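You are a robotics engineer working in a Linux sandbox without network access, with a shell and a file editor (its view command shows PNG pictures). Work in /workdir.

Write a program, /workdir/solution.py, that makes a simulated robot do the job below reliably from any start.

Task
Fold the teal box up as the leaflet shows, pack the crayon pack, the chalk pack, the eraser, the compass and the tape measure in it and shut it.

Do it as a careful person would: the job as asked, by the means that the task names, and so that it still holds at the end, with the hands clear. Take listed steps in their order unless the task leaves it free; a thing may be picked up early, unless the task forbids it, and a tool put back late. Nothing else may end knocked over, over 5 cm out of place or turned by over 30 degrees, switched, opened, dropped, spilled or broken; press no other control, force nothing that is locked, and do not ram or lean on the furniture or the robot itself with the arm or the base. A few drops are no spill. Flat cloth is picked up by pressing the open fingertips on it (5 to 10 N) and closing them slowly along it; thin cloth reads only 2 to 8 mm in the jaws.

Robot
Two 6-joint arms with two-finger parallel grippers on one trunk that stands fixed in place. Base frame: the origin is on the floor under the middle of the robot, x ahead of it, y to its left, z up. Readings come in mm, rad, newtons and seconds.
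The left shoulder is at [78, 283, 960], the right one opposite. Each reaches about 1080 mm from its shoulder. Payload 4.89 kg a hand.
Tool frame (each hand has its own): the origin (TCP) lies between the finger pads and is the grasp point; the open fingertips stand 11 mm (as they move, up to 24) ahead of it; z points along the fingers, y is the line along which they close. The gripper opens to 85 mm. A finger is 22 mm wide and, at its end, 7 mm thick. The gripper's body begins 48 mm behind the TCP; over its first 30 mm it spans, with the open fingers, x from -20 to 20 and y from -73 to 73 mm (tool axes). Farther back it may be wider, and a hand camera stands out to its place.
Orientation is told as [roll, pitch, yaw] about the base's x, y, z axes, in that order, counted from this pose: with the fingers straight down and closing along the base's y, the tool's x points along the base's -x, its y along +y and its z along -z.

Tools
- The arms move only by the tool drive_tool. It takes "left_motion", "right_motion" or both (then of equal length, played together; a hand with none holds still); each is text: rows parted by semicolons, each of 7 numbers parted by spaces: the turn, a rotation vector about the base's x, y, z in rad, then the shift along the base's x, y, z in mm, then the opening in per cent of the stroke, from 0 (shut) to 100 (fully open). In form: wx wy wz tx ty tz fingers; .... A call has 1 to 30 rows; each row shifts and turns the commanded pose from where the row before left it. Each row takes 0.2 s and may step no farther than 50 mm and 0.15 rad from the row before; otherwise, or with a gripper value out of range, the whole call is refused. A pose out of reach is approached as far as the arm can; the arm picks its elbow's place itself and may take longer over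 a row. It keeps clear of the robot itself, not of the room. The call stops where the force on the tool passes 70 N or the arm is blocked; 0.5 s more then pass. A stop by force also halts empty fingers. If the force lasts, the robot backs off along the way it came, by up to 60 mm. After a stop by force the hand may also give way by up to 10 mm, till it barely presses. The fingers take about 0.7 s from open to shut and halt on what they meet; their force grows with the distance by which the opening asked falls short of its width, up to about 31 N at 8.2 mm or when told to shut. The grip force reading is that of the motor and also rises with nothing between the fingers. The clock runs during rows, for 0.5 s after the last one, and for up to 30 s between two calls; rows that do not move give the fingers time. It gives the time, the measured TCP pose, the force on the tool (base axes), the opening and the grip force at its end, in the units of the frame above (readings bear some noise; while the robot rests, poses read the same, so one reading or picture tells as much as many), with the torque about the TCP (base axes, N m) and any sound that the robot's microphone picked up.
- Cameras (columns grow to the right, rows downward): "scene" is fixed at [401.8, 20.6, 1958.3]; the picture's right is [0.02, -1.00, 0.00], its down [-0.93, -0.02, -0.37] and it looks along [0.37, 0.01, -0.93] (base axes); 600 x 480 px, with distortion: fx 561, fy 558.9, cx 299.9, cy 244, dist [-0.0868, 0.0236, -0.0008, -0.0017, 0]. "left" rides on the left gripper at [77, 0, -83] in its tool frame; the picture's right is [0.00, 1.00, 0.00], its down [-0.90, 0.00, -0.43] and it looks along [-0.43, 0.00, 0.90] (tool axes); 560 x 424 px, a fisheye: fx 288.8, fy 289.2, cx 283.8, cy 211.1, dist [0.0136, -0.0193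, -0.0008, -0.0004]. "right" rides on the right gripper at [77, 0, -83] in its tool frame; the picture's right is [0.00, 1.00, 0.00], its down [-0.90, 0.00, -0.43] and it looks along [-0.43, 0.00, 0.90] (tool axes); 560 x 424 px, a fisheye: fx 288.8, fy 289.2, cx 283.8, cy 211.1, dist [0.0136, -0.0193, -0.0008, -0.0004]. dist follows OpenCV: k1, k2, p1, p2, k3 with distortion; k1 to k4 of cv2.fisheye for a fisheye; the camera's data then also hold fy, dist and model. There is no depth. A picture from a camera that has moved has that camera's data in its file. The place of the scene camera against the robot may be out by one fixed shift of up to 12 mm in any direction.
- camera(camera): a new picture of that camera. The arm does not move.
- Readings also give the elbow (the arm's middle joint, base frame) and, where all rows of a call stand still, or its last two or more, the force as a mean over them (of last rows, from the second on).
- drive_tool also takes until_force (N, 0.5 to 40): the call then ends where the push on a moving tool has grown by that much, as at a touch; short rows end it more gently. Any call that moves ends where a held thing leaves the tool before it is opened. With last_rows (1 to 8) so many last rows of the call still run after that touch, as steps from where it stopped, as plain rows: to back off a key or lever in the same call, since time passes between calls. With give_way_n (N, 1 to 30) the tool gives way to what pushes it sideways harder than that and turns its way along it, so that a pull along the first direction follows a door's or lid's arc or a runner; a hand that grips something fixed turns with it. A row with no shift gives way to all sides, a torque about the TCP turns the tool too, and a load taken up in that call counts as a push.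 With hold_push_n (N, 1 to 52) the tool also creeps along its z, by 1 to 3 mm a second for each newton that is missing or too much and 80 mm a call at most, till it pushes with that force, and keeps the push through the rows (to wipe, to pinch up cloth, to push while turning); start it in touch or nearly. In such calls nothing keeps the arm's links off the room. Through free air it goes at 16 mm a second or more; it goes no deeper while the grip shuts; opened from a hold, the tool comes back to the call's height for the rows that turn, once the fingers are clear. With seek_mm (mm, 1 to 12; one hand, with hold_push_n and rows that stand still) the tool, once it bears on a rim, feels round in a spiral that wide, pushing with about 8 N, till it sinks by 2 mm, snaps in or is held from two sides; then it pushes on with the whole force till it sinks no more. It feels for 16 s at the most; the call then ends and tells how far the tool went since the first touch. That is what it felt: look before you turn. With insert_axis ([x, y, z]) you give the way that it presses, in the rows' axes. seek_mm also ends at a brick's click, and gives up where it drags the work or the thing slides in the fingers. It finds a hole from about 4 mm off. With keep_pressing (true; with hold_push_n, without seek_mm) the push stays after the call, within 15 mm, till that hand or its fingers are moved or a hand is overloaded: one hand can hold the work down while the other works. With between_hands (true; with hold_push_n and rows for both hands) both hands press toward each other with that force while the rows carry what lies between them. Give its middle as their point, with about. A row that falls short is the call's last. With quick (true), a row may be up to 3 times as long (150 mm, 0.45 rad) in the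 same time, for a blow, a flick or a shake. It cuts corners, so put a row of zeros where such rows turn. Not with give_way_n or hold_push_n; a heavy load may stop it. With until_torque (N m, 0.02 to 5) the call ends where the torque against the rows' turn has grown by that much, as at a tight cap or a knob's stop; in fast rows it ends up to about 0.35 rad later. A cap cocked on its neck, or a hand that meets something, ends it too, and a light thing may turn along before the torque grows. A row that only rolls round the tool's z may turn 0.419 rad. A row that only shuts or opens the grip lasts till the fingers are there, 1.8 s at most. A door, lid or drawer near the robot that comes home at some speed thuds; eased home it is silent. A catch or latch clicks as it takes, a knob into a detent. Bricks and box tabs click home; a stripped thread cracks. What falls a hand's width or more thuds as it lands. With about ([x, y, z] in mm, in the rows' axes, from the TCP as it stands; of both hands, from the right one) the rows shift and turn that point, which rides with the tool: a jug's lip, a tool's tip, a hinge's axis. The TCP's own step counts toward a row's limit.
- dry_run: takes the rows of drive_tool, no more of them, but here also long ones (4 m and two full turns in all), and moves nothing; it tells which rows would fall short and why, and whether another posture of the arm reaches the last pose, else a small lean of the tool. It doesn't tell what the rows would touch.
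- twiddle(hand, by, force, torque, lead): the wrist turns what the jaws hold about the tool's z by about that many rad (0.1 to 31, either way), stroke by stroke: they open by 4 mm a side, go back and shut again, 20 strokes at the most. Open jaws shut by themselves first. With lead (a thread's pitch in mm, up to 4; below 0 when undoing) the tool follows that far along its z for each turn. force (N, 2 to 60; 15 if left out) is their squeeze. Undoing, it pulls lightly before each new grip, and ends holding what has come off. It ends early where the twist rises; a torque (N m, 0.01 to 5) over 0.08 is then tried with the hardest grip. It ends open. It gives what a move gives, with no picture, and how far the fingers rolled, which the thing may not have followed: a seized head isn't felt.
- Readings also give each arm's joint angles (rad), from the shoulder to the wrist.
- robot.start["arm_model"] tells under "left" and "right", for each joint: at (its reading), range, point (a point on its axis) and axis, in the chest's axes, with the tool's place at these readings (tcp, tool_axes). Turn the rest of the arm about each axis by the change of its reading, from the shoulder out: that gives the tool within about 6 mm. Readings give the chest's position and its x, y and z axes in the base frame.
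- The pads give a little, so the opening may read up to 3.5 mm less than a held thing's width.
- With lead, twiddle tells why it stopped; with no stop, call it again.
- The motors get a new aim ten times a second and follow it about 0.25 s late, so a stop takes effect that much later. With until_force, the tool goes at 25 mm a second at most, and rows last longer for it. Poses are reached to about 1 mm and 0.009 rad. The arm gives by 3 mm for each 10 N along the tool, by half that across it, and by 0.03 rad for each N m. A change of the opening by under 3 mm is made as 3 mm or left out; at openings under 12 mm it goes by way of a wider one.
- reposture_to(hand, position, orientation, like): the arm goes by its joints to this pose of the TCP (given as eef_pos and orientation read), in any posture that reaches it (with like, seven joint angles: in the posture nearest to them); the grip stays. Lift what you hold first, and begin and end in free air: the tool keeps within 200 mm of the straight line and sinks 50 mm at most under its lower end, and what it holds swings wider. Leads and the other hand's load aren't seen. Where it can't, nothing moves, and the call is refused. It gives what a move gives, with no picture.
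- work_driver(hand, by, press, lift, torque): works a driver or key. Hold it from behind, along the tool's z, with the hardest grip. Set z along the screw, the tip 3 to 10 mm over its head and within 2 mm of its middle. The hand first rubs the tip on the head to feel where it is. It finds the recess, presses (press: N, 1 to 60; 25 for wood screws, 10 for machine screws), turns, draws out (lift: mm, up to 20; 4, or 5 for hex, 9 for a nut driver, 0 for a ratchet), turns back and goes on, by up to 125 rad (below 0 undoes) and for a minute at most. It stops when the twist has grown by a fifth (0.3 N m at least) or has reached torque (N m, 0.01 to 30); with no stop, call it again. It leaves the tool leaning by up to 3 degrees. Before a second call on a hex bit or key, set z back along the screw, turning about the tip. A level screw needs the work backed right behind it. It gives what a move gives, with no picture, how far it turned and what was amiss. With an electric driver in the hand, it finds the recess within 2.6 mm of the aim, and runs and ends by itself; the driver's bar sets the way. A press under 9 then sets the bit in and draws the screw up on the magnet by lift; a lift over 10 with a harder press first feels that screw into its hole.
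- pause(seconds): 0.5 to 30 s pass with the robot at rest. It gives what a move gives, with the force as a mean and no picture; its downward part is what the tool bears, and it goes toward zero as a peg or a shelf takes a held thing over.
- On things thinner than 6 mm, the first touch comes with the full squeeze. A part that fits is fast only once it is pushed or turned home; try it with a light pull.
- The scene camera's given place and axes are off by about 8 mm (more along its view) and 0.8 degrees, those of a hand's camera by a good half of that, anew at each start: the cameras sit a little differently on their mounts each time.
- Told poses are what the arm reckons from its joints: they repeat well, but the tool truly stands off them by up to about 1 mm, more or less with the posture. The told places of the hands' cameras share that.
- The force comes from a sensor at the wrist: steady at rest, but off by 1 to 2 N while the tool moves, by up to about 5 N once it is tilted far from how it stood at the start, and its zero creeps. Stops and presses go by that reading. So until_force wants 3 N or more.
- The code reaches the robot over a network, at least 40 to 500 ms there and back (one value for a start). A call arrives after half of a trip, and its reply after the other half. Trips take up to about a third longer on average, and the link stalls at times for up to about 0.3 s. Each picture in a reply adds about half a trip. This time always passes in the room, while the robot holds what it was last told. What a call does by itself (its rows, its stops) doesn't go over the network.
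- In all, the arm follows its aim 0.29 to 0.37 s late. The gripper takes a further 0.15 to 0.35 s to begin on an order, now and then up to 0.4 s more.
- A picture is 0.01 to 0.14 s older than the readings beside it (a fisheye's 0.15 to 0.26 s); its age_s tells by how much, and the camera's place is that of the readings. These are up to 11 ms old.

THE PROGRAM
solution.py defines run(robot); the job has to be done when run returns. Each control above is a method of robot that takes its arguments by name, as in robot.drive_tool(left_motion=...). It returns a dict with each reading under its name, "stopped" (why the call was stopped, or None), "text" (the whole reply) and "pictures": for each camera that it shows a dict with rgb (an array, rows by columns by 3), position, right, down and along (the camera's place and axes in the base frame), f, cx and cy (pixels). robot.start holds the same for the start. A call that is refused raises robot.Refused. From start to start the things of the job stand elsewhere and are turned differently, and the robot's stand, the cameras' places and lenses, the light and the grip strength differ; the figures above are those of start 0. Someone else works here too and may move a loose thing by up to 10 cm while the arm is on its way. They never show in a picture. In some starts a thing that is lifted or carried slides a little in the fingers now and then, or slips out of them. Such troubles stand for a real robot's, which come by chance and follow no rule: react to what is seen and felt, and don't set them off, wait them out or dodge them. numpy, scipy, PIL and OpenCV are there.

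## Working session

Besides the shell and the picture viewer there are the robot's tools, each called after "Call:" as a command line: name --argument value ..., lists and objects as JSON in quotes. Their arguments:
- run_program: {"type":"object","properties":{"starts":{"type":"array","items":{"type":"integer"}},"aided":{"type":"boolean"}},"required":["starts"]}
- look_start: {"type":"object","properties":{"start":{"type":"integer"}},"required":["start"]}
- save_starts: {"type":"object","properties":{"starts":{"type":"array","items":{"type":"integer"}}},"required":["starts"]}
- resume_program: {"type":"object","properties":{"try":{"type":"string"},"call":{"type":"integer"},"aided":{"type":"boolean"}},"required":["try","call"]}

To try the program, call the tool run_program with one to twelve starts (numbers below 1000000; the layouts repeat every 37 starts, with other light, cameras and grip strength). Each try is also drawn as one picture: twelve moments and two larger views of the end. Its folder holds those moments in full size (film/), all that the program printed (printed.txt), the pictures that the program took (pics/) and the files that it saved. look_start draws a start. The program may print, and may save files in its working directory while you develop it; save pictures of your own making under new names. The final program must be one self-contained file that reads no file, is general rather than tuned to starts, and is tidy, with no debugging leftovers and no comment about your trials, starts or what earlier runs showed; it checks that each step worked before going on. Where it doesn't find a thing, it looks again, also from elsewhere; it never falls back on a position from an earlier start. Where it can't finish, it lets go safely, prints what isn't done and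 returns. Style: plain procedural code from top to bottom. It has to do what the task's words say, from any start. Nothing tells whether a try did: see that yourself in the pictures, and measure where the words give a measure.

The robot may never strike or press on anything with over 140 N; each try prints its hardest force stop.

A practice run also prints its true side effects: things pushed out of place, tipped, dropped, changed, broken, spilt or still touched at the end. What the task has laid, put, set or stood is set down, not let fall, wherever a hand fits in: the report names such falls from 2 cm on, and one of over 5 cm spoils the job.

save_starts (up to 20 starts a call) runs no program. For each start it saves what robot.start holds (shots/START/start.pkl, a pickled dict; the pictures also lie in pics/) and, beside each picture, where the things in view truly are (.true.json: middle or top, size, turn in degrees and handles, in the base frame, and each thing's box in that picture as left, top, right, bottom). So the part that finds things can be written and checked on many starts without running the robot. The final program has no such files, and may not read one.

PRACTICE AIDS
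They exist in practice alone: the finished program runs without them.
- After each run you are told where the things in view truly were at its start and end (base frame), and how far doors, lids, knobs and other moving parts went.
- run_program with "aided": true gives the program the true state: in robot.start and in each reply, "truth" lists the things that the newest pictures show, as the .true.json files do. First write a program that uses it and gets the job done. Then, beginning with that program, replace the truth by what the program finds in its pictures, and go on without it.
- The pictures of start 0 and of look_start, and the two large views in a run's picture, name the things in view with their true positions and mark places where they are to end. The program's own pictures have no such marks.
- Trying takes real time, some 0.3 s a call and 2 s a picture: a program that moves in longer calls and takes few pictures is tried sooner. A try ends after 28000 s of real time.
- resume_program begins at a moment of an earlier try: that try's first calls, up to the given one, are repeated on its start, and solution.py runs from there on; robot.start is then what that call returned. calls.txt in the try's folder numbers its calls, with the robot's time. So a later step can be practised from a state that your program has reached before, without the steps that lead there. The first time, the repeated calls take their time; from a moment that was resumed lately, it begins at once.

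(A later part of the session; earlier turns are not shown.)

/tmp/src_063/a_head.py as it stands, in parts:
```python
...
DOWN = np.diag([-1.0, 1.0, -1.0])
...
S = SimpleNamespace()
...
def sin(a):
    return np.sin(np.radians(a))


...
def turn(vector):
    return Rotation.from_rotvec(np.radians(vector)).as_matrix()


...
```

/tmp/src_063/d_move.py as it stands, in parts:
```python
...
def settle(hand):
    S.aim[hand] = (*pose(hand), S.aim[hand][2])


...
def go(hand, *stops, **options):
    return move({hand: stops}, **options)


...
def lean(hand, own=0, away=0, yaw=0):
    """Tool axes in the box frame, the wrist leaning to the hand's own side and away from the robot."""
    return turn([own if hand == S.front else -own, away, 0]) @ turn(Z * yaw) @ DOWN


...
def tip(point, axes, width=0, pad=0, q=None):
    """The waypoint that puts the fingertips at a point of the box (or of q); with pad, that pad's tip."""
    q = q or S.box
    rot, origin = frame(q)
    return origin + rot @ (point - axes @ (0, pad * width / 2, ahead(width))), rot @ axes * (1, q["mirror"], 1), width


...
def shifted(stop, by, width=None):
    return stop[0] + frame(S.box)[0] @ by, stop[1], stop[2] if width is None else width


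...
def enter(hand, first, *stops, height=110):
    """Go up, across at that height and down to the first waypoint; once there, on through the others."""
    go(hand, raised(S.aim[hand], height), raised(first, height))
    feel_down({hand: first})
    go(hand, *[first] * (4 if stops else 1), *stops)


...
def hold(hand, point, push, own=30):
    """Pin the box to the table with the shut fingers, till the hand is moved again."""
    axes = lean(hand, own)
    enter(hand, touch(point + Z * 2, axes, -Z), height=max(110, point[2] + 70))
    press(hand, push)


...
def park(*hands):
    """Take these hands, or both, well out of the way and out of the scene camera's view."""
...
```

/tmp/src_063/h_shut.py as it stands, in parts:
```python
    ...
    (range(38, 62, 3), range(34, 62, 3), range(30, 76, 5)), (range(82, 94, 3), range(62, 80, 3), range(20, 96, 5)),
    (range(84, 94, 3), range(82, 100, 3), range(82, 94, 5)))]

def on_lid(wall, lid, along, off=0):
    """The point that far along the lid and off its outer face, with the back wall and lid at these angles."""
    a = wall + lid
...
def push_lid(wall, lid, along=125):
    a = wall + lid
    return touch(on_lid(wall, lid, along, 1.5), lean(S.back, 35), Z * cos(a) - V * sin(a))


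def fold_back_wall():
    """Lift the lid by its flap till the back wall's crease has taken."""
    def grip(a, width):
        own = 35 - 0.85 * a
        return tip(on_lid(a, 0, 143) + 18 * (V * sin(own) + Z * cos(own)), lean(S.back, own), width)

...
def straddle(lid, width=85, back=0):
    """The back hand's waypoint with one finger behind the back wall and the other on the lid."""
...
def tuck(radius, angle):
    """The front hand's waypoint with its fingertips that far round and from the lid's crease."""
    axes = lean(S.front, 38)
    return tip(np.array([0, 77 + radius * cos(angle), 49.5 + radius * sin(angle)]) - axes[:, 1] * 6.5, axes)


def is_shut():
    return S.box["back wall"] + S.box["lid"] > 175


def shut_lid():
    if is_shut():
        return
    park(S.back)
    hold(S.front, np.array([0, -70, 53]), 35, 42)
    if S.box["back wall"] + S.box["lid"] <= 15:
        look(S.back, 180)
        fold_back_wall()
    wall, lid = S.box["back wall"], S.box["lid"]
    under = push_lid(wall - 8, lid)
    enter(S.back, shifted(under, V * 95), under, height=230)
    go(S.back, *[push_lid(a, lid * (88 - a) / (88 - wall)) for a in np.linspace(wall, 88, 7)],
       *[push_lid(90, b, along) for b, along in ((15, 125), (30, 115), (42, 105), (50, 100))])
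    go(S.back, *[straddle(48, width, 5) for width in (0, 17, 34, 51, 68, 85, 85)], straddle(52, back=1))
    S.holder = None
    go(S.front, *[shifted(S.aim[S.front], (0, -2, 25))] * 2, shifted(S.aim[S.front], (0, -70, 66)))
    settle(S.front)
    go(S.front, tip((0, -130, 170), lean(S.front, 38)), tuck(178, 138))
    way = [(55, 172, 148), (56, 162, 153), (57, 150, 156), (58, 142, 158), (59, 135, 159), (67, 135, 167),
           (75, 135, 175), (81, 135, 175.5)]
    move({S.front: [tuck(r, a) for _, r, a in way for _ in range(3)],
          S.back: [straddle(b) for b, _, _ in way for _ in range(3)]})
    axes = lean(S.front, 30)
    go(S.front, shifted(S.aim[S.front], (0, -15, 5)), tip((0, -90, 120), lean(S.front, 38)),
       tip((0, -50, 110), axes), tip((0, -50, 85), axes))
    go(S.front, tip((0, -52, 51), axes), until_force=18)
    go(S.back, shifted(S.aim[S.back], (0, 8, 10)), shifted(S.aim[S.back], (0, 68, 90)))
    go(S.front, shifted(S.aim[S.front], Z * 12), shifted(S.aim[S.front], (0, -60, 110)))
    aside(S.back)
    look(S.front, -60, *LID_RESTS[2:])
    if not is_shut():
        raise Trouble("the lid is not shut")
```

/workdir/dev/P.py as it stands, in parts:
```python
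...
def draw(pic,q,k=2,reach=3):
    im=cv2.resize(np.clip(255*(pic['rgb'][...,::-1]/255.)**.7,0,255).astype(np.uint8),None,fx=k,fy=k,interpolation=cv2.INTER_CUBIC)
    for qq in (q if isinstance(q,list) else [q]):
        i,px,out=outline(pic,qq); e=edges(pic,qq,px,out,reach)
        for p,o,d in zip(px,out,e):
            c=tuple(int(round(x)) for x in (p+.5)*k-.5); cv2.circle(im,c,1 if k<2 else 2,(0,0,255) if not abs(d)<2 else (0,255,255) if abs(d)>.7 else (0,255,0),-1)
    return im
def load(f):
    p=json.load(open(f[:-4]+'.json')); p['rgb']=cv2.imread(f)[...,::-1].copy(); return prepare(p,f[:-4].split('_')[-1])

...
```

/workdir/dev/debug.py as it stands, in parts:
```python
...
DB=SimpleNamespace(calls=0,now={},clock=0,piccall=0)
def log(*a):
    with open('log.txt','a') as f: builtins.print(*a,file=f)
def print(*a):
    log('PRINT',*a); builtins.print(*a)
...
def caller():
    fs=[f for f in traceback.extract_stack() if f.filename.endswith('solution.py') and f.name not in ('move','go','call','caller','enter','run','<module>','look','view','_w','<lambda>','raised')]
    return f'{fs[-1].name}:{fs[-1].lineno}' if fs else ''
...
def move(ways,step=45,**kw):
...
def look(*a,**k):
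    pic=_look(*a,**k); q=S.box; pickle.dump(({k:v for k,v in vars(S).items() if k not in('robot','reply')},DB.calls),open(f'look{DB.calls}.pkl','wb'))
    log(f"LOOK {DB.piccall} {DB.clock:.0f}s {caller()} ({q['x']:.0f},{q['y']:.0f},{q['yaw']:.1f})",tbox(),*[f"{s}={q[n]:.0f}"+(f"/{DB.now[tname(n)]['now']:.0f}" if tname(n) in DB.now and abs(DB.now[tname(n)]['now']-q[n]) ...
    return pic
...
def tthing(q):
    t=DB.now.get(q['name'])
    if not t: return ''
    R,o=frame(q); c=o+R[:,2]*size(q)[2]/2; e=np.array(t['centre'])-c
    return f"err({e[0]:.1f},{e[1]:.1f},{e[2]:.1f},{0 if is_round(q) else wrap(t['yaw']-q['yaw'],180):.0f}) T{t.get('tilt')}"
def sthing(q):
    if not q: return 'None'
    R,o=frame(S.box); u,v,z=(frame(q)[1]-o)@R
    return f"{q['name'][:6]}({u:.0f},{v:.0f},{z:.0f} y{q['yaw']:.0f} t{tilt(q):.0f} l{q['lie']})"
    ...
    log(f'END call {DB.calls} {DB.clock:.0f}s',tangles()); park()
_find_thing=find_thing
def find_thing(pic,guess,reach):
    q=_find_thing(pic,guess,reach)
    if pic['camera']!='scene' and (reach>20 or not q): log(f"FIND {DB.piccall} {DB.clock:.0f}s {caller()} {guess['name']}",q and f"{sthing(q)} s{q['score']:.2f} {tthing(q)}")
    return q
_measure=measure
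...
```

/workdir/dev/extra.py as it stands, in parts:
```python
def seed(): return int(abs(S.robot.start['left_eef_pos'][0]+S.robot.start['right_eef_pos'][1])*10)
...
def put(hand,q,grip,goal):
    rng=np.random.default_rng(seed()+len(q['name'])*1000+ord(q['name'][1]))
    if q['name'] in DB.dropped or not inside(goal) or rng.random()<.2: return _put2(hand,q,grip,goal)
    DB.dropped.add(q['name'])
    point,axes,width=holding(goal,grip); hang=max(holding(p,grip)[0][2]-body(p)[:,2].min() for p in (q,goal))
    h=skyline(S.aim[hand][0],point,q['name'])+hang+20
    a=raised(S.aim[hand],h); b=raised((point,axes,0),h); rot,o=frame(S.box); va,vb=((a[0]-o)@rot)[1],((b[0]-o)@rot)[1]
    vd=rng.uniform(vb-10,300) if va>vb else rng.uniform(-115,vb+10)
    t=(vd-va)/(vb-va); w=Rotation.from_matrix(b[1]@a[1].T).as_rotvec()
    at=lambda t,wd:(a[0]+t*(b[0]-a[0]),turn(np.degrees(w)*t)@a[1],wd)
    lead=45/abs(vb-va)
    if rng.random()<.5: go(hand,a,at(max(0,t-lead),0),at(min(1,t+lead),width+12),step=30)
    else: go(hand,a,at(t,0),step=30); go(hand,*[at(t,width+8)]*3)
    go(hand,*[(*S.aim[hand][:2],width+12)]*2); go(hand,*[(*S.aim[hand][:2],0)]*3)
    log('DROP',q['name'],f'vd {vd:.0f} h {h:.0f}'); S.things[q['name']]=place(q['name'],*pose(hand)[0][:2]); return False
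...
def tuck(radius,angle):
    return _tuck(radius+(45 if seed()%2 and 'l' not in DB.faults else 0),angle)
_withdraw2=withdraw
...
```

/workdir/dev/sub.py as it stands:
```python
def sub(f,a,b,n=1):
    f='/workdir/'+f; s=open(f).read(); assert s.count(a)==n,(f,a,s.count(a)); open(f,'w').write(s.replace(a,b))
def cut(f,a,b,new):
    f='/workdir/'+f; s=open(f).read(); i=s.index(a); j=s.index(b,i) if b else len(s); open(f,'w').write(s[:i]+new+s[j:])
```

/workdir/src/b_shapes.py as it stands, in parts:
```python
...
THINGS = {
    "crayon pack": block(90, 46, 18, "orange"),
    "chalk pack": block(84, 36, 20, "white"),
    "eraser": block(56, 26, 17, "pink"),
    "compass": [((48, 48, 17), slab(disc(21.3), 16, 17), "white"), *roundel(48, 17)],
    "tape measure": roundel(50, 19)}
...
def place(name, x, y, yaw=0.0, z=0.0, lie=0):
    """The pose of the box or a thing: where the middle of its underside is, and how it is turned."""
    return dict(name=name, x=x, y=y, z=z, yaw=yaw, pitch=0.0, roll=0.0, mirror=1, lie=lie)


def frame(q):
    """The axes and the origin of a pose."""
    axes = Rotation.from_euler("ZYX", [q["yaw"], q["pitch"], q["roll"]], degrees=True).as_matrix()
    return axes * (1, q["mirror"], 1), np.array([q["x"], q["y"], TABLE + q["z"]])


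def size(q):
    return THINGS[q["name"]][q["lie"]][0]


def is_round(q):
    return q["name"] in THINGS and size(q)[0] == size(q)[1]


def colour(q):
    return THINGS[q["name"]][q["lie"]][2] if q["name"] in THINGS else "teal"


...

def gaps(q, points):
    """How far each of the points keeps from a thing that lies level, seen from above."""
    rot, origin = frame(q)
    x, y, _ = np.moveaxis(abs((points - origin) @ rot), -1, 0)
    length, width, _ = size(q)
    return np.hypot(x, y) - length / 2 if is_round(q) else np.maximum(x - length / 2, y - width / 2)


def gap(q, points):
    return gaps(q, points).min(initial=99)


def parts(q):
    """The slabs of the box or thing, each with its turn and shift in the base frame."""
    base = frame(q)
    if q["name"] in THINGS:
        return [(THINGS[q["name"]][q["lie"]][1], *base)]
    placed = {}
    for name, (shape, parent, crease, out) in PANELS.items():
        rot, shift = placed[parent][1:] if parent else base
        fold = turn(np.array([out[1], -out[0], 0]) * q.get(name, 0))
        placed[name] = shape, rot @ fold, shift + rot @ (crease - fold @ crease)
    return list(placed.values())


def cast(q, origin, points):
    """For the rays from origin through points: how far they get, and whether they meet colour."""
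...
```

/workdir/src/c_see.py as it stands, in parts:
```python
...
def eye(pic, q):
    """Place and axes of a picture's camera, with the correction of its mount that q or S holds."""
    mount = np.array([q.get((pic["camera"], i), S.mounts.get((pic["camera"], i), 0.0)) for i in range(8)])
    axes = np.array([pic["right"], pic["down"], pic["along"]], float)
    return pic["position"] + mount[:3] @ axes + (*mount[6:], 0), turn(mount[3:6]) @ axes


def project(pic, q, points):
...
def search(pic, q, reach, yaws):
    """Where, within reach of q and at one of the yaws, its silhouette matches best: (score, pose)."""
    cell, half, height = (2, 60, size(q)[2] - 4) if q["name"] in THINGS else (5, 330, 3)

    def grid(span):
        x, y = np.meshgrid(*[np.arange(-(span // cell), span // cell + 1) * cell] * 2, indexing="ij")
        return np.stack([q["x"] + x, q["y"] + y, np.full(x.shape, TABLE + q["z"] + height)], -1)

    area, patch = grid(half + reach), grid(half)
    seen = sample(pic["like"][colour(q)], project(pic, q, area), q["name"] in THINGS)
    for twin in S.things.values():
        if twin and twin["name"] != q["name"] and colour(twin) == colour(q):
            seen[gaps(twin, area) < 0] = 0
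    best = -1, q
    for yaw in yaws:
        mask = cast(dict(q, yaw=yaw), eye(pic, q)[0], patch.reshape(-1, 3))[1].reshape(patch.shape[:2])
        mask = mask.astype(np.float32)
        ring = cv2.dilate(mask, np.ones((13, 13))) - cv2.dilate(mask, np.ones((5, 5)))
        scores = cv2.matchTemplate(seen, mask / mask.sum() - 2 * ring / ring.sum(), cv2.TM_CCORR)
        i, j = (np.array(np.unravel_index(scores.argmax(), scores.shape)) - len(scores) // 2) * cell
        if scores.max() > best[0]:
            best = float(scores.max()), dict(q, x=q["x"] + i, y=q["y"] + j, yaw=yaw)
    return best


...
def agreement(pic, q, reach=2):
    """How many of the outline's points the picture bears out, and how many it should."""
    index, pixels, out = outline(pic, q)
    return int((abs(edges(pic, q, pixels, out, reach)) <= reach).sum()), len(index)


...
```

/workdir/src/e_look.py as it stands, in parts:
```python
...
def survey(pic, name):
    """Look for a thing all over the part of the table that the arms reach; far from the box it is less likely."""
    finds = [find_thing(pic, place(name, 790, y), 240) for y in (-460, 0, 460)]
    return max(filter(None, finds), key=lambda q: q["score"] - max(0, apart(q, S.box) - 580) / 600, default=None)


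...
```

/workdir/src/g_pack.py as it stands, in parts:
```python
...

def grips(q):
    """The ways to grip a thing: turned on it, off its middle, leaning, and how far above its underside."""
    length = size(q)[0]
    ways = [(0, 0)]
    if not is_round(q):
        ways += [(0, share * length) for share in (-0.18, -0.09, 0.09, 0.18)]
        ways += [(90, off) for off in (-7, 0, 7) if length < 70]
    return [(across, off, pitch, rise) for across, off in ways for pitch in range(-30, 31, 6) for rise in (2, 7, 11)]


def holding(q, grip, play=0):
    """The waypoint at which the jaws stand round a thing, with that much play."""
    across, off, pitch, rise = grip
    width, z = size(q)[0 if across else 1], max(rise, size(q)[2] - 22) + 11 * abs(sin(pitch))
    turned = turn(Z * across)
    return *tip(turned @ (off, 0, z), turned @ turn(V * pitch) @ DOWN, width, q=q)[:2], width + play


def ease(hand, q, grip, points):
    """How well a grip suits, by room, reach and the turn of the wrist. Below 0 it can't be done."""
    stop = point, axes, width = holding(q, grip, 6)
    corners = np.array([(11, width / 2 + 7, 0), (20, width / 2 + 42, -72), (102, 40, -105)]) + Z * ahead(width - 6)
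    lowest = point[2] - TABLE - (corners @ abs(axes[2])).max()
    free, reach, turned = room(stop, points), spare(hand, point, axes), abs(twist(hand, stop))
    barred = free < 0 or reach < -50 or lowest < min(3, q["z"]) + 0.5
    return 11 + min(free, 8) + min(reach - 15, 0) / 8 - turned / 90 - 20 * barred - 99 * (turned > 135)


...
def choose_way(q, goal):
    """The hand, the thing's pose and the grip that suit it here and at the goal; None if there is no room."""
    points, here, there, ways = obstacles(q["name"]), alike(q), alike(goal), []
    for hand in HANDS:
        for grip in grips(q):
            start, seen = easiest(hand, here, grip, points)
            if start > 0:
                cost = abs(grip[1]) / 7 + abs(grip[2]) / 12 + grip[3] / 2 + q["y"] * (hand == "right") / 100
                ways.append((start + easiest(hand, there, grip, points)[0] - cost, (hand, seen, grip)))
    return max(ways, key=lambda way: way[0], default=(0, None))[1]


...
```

```bash
cd /workdir/dev; python3 - <<'E'
from sub import *
cut('src/g_pack.py','def grips(q):','def ease','''def grips(q):
    """The ways to grip a thing: turned on it, off its middle by a share, leaning, and how far above its underside."""
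    ways = [(0, 0)]
    if not is_round(q):
        ways += [(0, share) for share in (-0.18, -0.09, 0.09, 0.18)]
        ways += [(90, share) for share in (-0.35, 0, 0.35) if size(q)[0] < 70]
    return [(across, off, pitch, rise) for across, off in ways for pitch in range(-30, 31, 6) for rise in (2, 7, 11)]


def holding(q, grip, play=0):
    """The waypoint at which the jaws stand round a thing, with that much play."""
    across, off, pitch, rise = grip
    length, width = size(q)[1::-1] if across else size(q)[:2]
    point = turn(Z * across) @ (off * length, 0, max(rise, size(q)[2] - 22) + 11 * abs(sin(pitch)))
    return *tip(point, turn(Z * across) @ turn(V * pitch) @ DOWN, width, q=q)[:2], width + play


''')
sub('src/g_pack.py','cost = abs(grip[1]) / 7 + ','cost = abs(grip[1]) * 12 + ')
sub('src/h_shut.py','''range(82, 94, 5)))]

def on_lid''','''range(82, 94, 5)))]


def on_lid''')
cut('src/h_shut.py','def is_shut','''    axes = lean(S.front, 30)''','''def is_shut():
    return S.box["back wall"] + S.box["lid"] > 175


def bring_lid_over():
    """Push the lid up and over, till one finger stands behind the back wall and the other on the lid."""
    if S.box["back wall"] + S.box["lid"] <= 15:
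        look(S.back, 180)
        fold_back_wall()
    wall, lid = S.box["back wall"], S.box["lid"]
    if lid > 25:
        # A lid that has been bent before gives too easily to raise the back wall: that takes both fingers.
        enter(S.back, *[shifted(straddle(52), V * gap) for gap in (150, 110, 80, 60, 45, 30, 20, 10)], height=230)
    else:
        under = push_lid(wall - 8, lid)
        enter(S.back, shifted(under, V * 95), under, height=230)
        go(S.back, *[push_lid(a, lid * (88 - a) / (88 - wall)) for a in np.linspace(wall, 88, 7)],
           *[push_lid(90, b, along) for b, along in ((15, 125), (30, 115), (42, 105), (50, 100))])
        go(S.back, *[straddle(48, width, 5) for width in (0, 17, 34, 51, 68, 85, 85)])
    go(S.back, straddle(52, back=1))


def tuck_in():
    """With the hand that held the box, curl the flap and guide it in while the other brings the lid down."""
    S.holder = None
    go(S.front, *[shifted(S.aim[S.front], (0, -2, 25))] * 2, shifted(S.aim[S.front], (0, -70, 66)))
    settle(S.front)
    go(S.front, tip((0, -130, 170), lean(S.front, 38)), tuck(178, 138))
    way = [(55, 172, 148), (56, 162, 153), (57, 150, 156), (58, 142, 158), (59, 135, 159), (67, 135, 167),
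           (75, 135, 175), (81, 135, 175.5)]
    move({S.front: [tuck(r, a) for _, r, a in way for _ in range(3)],
          S.back: [straddle(b) for b, _, _ in way for _ in range(3)]})
    go(S.front, shifted(S.aim[S.front], (0, -15, 5)), tip((0, -90, 120), lean(S.front, 38)))


def shut_lid():
    if is_shut():
        return
    park(S.back)
    if S.box["back wall"] < 75:
        hold(S.front, np.array([0, -70, 53]), 35, 42)
        bring_lid_over()
        tuck_in()
''')
sub('src/h_shut.py','''    go(S.front, shifted(S.aim[S.front], (0, -15, 5)), tip((0, -90, 120), lean(S.front, 38)),
       tip((0, -50, 110), axes), tip((0, -50, 85), axes))''','''    go(S.front, tip((0, -50, 110), axes), tip((0, -50, 85), axes))''')
sub('dev/debug.py','''_find_thing=find_thing
def find_thing(pic,guess,reach):
    q=_find_thing(pic,guess,reach)
    if pic['camera']!='scene' and (reach>20 or not q): log(f"FIND {DB.piccall} {DB.clock:.0f}s {caller()} {guess['name']}",q and f"{sthing(q)} s{q['score']:.2f} {tthing(q)}")
    return q''','''_sightings=sightings
def sightings(pic,guess,reach):
    qs=_sightings(pic,guess,reach)
    if pic['camera']!='scene' and (reach>20 or not qs or qs[0]['score']<.35): log(f"FIND {DB.piccall} {DB.clock:.0f}s r{reach} {guess['name']}",*[f"{sthing(q)} s{q['score']:.2f} {tthing(q)} |" for q in qs])
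    return qs''')
E
cd ..; sed -n '/^def is_shut/,$p' src/h_shut.py; cat > /tmp/h.py <<'E'
exec(open('/workdir/dev/P.py').read())
ims=[]
for s,n in ((19,384),(23,327),(23,354),(27,367),(27,390),(22,400)):
    d=f'/workdir/runs/063_start{s}'
    pics,guess,q0,st,now=pickle.load(open(d+f'/meas_{n}.pkl','rb')); vars(S).update(st)
    js={f:(lambda j:(tuple(j['position']),j['age_s']))(json.load(open(f))) for f in sorted(glob.glob(d+'/pics/*t.json'))}
    order=list(js); i=[k for k,g in enumerate(order) if js[g]==(tuple(pics[0]['position']),pics[0]['age_s'])][0]
    pic=load(order[i-1][:-5]+'.png'); tcp=np.array(pic['position'])+(77,0,-83); c=now['compass']['centre']
    qs=sightings(pic,place('compass',*tcp[:2]),140)
    print(s,n,[(q['lie'],round(q['score'],2),round(q['x']-c[0]),round(q['y']-c[1]),round(q['yaw']),agreement(pic,q)) for q in qs])
    u,v=np.clip(project(pic,{},np.array(c)).astype(int),70,(490,354))
    a=draw(pic,qs,2)[2*v-140:2*v+140,2*u-140:2*u+140]; b=cv2.resize((np.dstack([pic['like']['white'],pic['like']['yellow'],pic['like']['yellow']])*255).astype(np.uint8),None,fx=2,fy=2)[2*v-140:2*v+140,2*u-140:2*u+140]
    ims.append(np.vstack([a,b]))
cv2.imwrite('/workdir/v/a.png',np.hstack(ims))
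E
python3 /tmp/h.py
```

```text
def is_shut():
    return S.box["back wall"] + S.box["lid"] > 175


def bring_lid_over():
    """Push the lid up and over, till one finger stands behind the back wall and the other on the lid."""
    if S.box["back wall"] + S.box["lid"] <= 15:
        look(S.back, 180)
        fold_back_wall()
    wall, lid = S.box["back wall"], S.box["lid"]
    if lid > 25:
        # A lid that has been bent before gives too easily to raise the back wall: that takes both fingers.
        enter(S.back, *[shifted(straddle(52), V * gap) for gap in (150, 110, 80, 60, 45, 30, 20, 10)], height=230)
    else:
        under = push_lid(wall - 8, lid)
        enter(S.back, shifted(under, V * 95), under, height=230)
        go(S.back, *[push_lid(a, lid * (88 - a) / (88 - wall)) for a in np.linspace(wall, 88, 7)],
           *[push_lid(90, b, along) for b, along in ((15, 125), (30, 115), (42, 105), (50, 100))])
        go(S.back, *[straddle(48, width, 5) for width in (0, 17, 34, 51, 68, 85, 85)])
    go(S.back, straddle(52, back=1))


def tuck_in():
    """With the hand that held the box, curl the flap and guide it in while the other brings the lid down."""
    S.holder = None
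    go(S.front, *[shifted(S.aim[S.front], (0, -2, 25))] * 2, shifted(S.aim[S.front], (0, -70, 66)))
    settle(S.front)
    go(S.front, tip((0, -130, 170), lean(S.front, 38)), tuck(178, 138))
    way = [(55, 172, 148), (56, 162, 153), (57, 150, 156), (58, 142, 158), (59, 135, 159), (67, 135, 167),
           (75, 135, 175), (81, 135, 175.5)]
    move({S.front: [tuck(r, a) for _, r, a in way for _ in range(3)],
          S.back: [straddle(b) for b, _, _ in way for _ in range(3)]})
    go(S.front, shifted(S.aim[S.front], (0, -15, 5)), tip((0, -90, 120), lean(S.front, 38)))


def shut_lid():
    if is_shut():
        return
    park(S.back)
    if S.box["back wall"] < 75:
        hold(S.front, np.array([0, -70, 53]), 35, 42)
        bring_lid_over()
        tuck_in()
    axes = lean(S.front, 30)
    go(S.front, tip((0, -50, 110), axes), tip((0, -50, 85), axes))
    go(S.front, tip((0, -52, 51), axes), until_force=18)
    go(S.back, shifted(S.aim[S.back], (0, 8, 10)), shifted(S.aim[S.back], (0, 68, 90)))
    go(S.front, shifted(S.aim[S.front], Z * 12), shifted(S.aim[S.front], (0, -60, 110)))
    aside(S.back)
    look(S.front, -60, *LID_RESTS[2:])
    if not is_shut():
        raise Trouble("the lid is not shut")


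19 384 [(2, 0.29, -1, 2, 2, (15, 18)), (1, 0.19, 9, -11, 0, (10, 34))]
23 327 [(2, 0.47, -51, 53, 46, (6, 16)), (0, 0.34, 84, 80, 0, (4, 10)), (1, 0.21, 11, 2, 0, (13, 38))]
23 354 [(2, 0.38, 0, 4, 4, (10, 16)), (1, 0.24, 11, -6, 0, (7, 35)), (0, 0.19, 62, -25, 0, (2, 10))]
27 367 [(2, 0.32, 7, 6, 94, (5, 8)), (1, 0.2, 5, -5, 0, (9, 19))]
27 390 [(2, 0.24, 6, -8, 83, (5, 10)), (1, 0.2, 7, 2, 0, (7, 14))]
22 400 [(0, 0.16, 0, -2, 0, (18, 19)), (2, 0.11, -24, -13, 119, (5, 16))]
```

View /workdir/v/a.png

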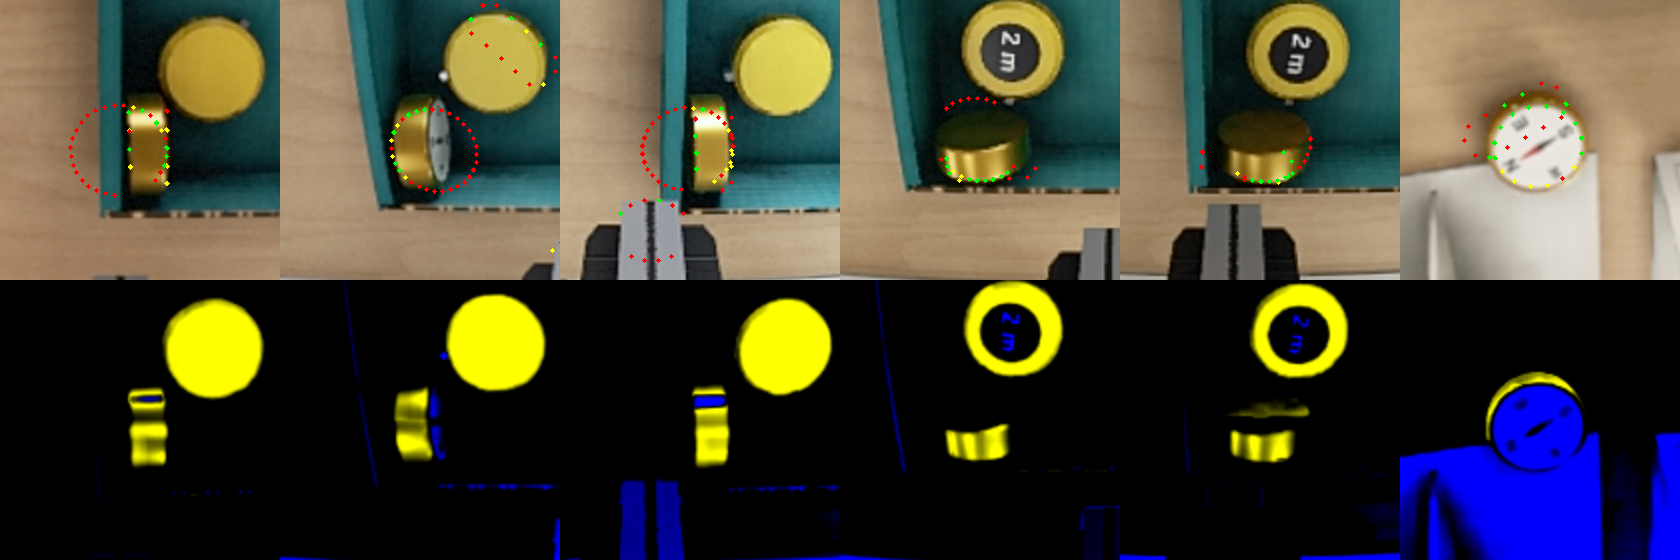

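```bash
cd /workdir/dev; python3 - <<'E'
from sub import *
cut('src/c_see.py','    for twin in S.things.values():','    best = -1, q','''    for twin in S.things.values():
        if twin and twin["name"] != q["name"] and colour(q) in [tint for _, _, tint in THINGS[twin["name"]]]:
            seen[cv2.dilate(silhouette(twin, area), np.ones((7, 7))) > 0] = 0
''')
sub('src/c_see.py','''        mask = cast(dict(q, yaw=yaw), eye(pic, q)[0], patch.reshape(-1, 3))[1].reshape(patch.shape[:2])
        mask = mask.astype(np.float32)
''','''        mask = silhouette(dict(q, yaw=yaw), patch)
''')
sub('src/c_see.py','''    area, patch = grid(half + reach), grid(half)
''','''    def silhouette(of, points):
        return cast(of, eye(pic, q)[0], points.reshape(-1, 3))[1].reshape(points.shape[:2]).astype(np.float32)

    area, patch = grid(half + reach), grid(half)
''')
cut('src/b_shapes.py','def gaps(q','def parts','''def gap(q, points):
    """How far a thing that lies level keeps from the points."""
    rot, origin = frame(q)
    x, y, _ = abs((points - origin) @ rot).T
    length, width, _ = size(q)
    return (np.hypot(x, y) - length / 2 if is_round(q) else np.maximum(x - length / 2, y - width / 2)).min(initial=99)


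''')
E
cd ..; python3 /tmp/h.py; cat > /tmp/d.py <<'E'
exec(open('/workdir/dev/P.py').read())
out=pickle.load(open('/workdir/dev/scenes.pkl','rb'))
res={n:[] for n in THINGS}; t0=time.time()
for s,(f,t) in out.items():
    pic=load(f); S.things=dict.fromkeys(THINGS)
    b=t.get('teal box inside') or t.get('teal box'); S.box=place('box',*b.get('top',b.get('centre'))[:2])
    for n in THINGS:
        q=S.things[n]=survey(pic,n)
        e=q and np.hypot(q['x']-t[n]['centre'][0],q['y']-t[n]['centre'][1])
        if not q or e>45 or q['lie']: print(s,n,q and (round(q['score'],2),round(e),q['lie']))
        else: res[n].append(round(q['score'],2))
for n in res: print(n,sorted(res[n])[:8],np.median(res[n]))
print(time.time()-t0)
E
python3 /tmp/d.py; (OMP_NUM_THREADS=1 python3 /tmp/g.py 0 > /tmp/g0.txt & OMP_NUM_THREADS=1 python3 /tmp/g.py 1 > /tmp/g1.txt; wait); cat /tmp/g0.txt /tmp/g1.txt
```

```text
19 384 [(2, 0.29, 2, 3, 5, (11, 20)), (1, 0.18, 11, -6, 0, (6, 33))]
23 327 [(0, 0.34, 84, 80, 0, (4, 10)), (2, 0.32, -7, -1, 176, (10, 14)), (1, 0.21, 11, 2, 0, (13, 38))]
23 354 [(2, 0.36, 0, 4, 3, (10, 16)), (1, 0.23, 11, -6, 0, (7, 35)), (0, 0.19, 62, -25, 0, (2, 10))]
27 367 [(2, 0.32, 7, 6, 94, (5, 8)), (1, 0.2, 5, -5, 0, (9, 19))]
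27 390 [(2, 0.24, 6, -8, 83, (5, 10)), (1, 0.2, 6, 2, 0, (7, 14))]
22 400 [(0, 0.16, 0, -2, 0, (18, 19)), (2, 0.11, -24, -13, 119, (5, 16))]
15 tape measure (0.26, 14, 1)
33 chalk pack (0.58, 58, 0)
36 crayon pack None
36 chalk pack (0.57, 712, 0)
crayon pack [0.54, 0.64, 0.69, 0.69, 0.71, 0.73, 0.73, 0.75] 0.84
chalk pack [0.69, 0.84, 0.84, 0.84, 0.84, 0.84, 0.84, 0.85] 0.88
eraser [0.38, 0.42, 0.57, 0.76, 0.76, 0.79, 0.81, 0.81] 0.86
compass [0.51, 0.61, 0.62, 0.82, 0.83, 0.83, 0.87, 0.87] 0.9
tape measure [0.39, 0.53, 0.56, 0.56, 0.57, 0.58, 0.58, 0.58] 0.615
54.47823715209961
start19 384 compas T93 z-8 find (0.29, 2, 4)
start19 405 compas T93 z-8 find (0.22, 2, 6)
start19 411 compas T93 z-8 find (0.24, 2, 4)
start19 464 compas T93 z-8 find (0.21, 2, 7)
start19 470 compas T93 z-8 find (0.25, 2, 3)
start19 523 compas T93 z-8 find None
start22 400 compas T5 z-1 find None
start24 494 chalk  T44 z3 find (0.75, 0, 12) meas l0 t41 e[ 3. -2. -4.]
start28 409 compas T51 z18 find (0.66, 0, 22) meas l0 t54 e[-0. -1.  0.]
start23 327 compas T93 z-5 find (0.34, 0, 117)
start23 354 compas T93 z-5 find (0.36, 2, 4)
start23 433 compas T93 z-6 find (0.34, 2, 6)
start27 367 compas T93 z-8 find (0.32, 2, 9)
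start27 390 compas T93 z-8 find (0.24, 2, 10)
start27 449 compas T93 z-8 find (0.24, 2, 11)
start27 508 compas T93 z-8 find (0.24, 2, 11)
```

```bash
cd /workdir/dev; python3 - <<'E'
from sub import *
sub('dev/extra.py','rng.random()<.2:','rng.random()<.55:')
sub('dev/extra.py','vd=rng.uniform(vb-10,300) if va>vb else rng.uniform(-115,vb+10)','vd=rng.uniform(vb-10,min(va,330)) if va>vb else rng.uniform(max(va,-150),vb+10)')
sub('dev/extra.py',"45 if seed()%2 and","45 if seed()%3==2 and")
E
cd ..; dev/b 9
```

```text
(no output)
```

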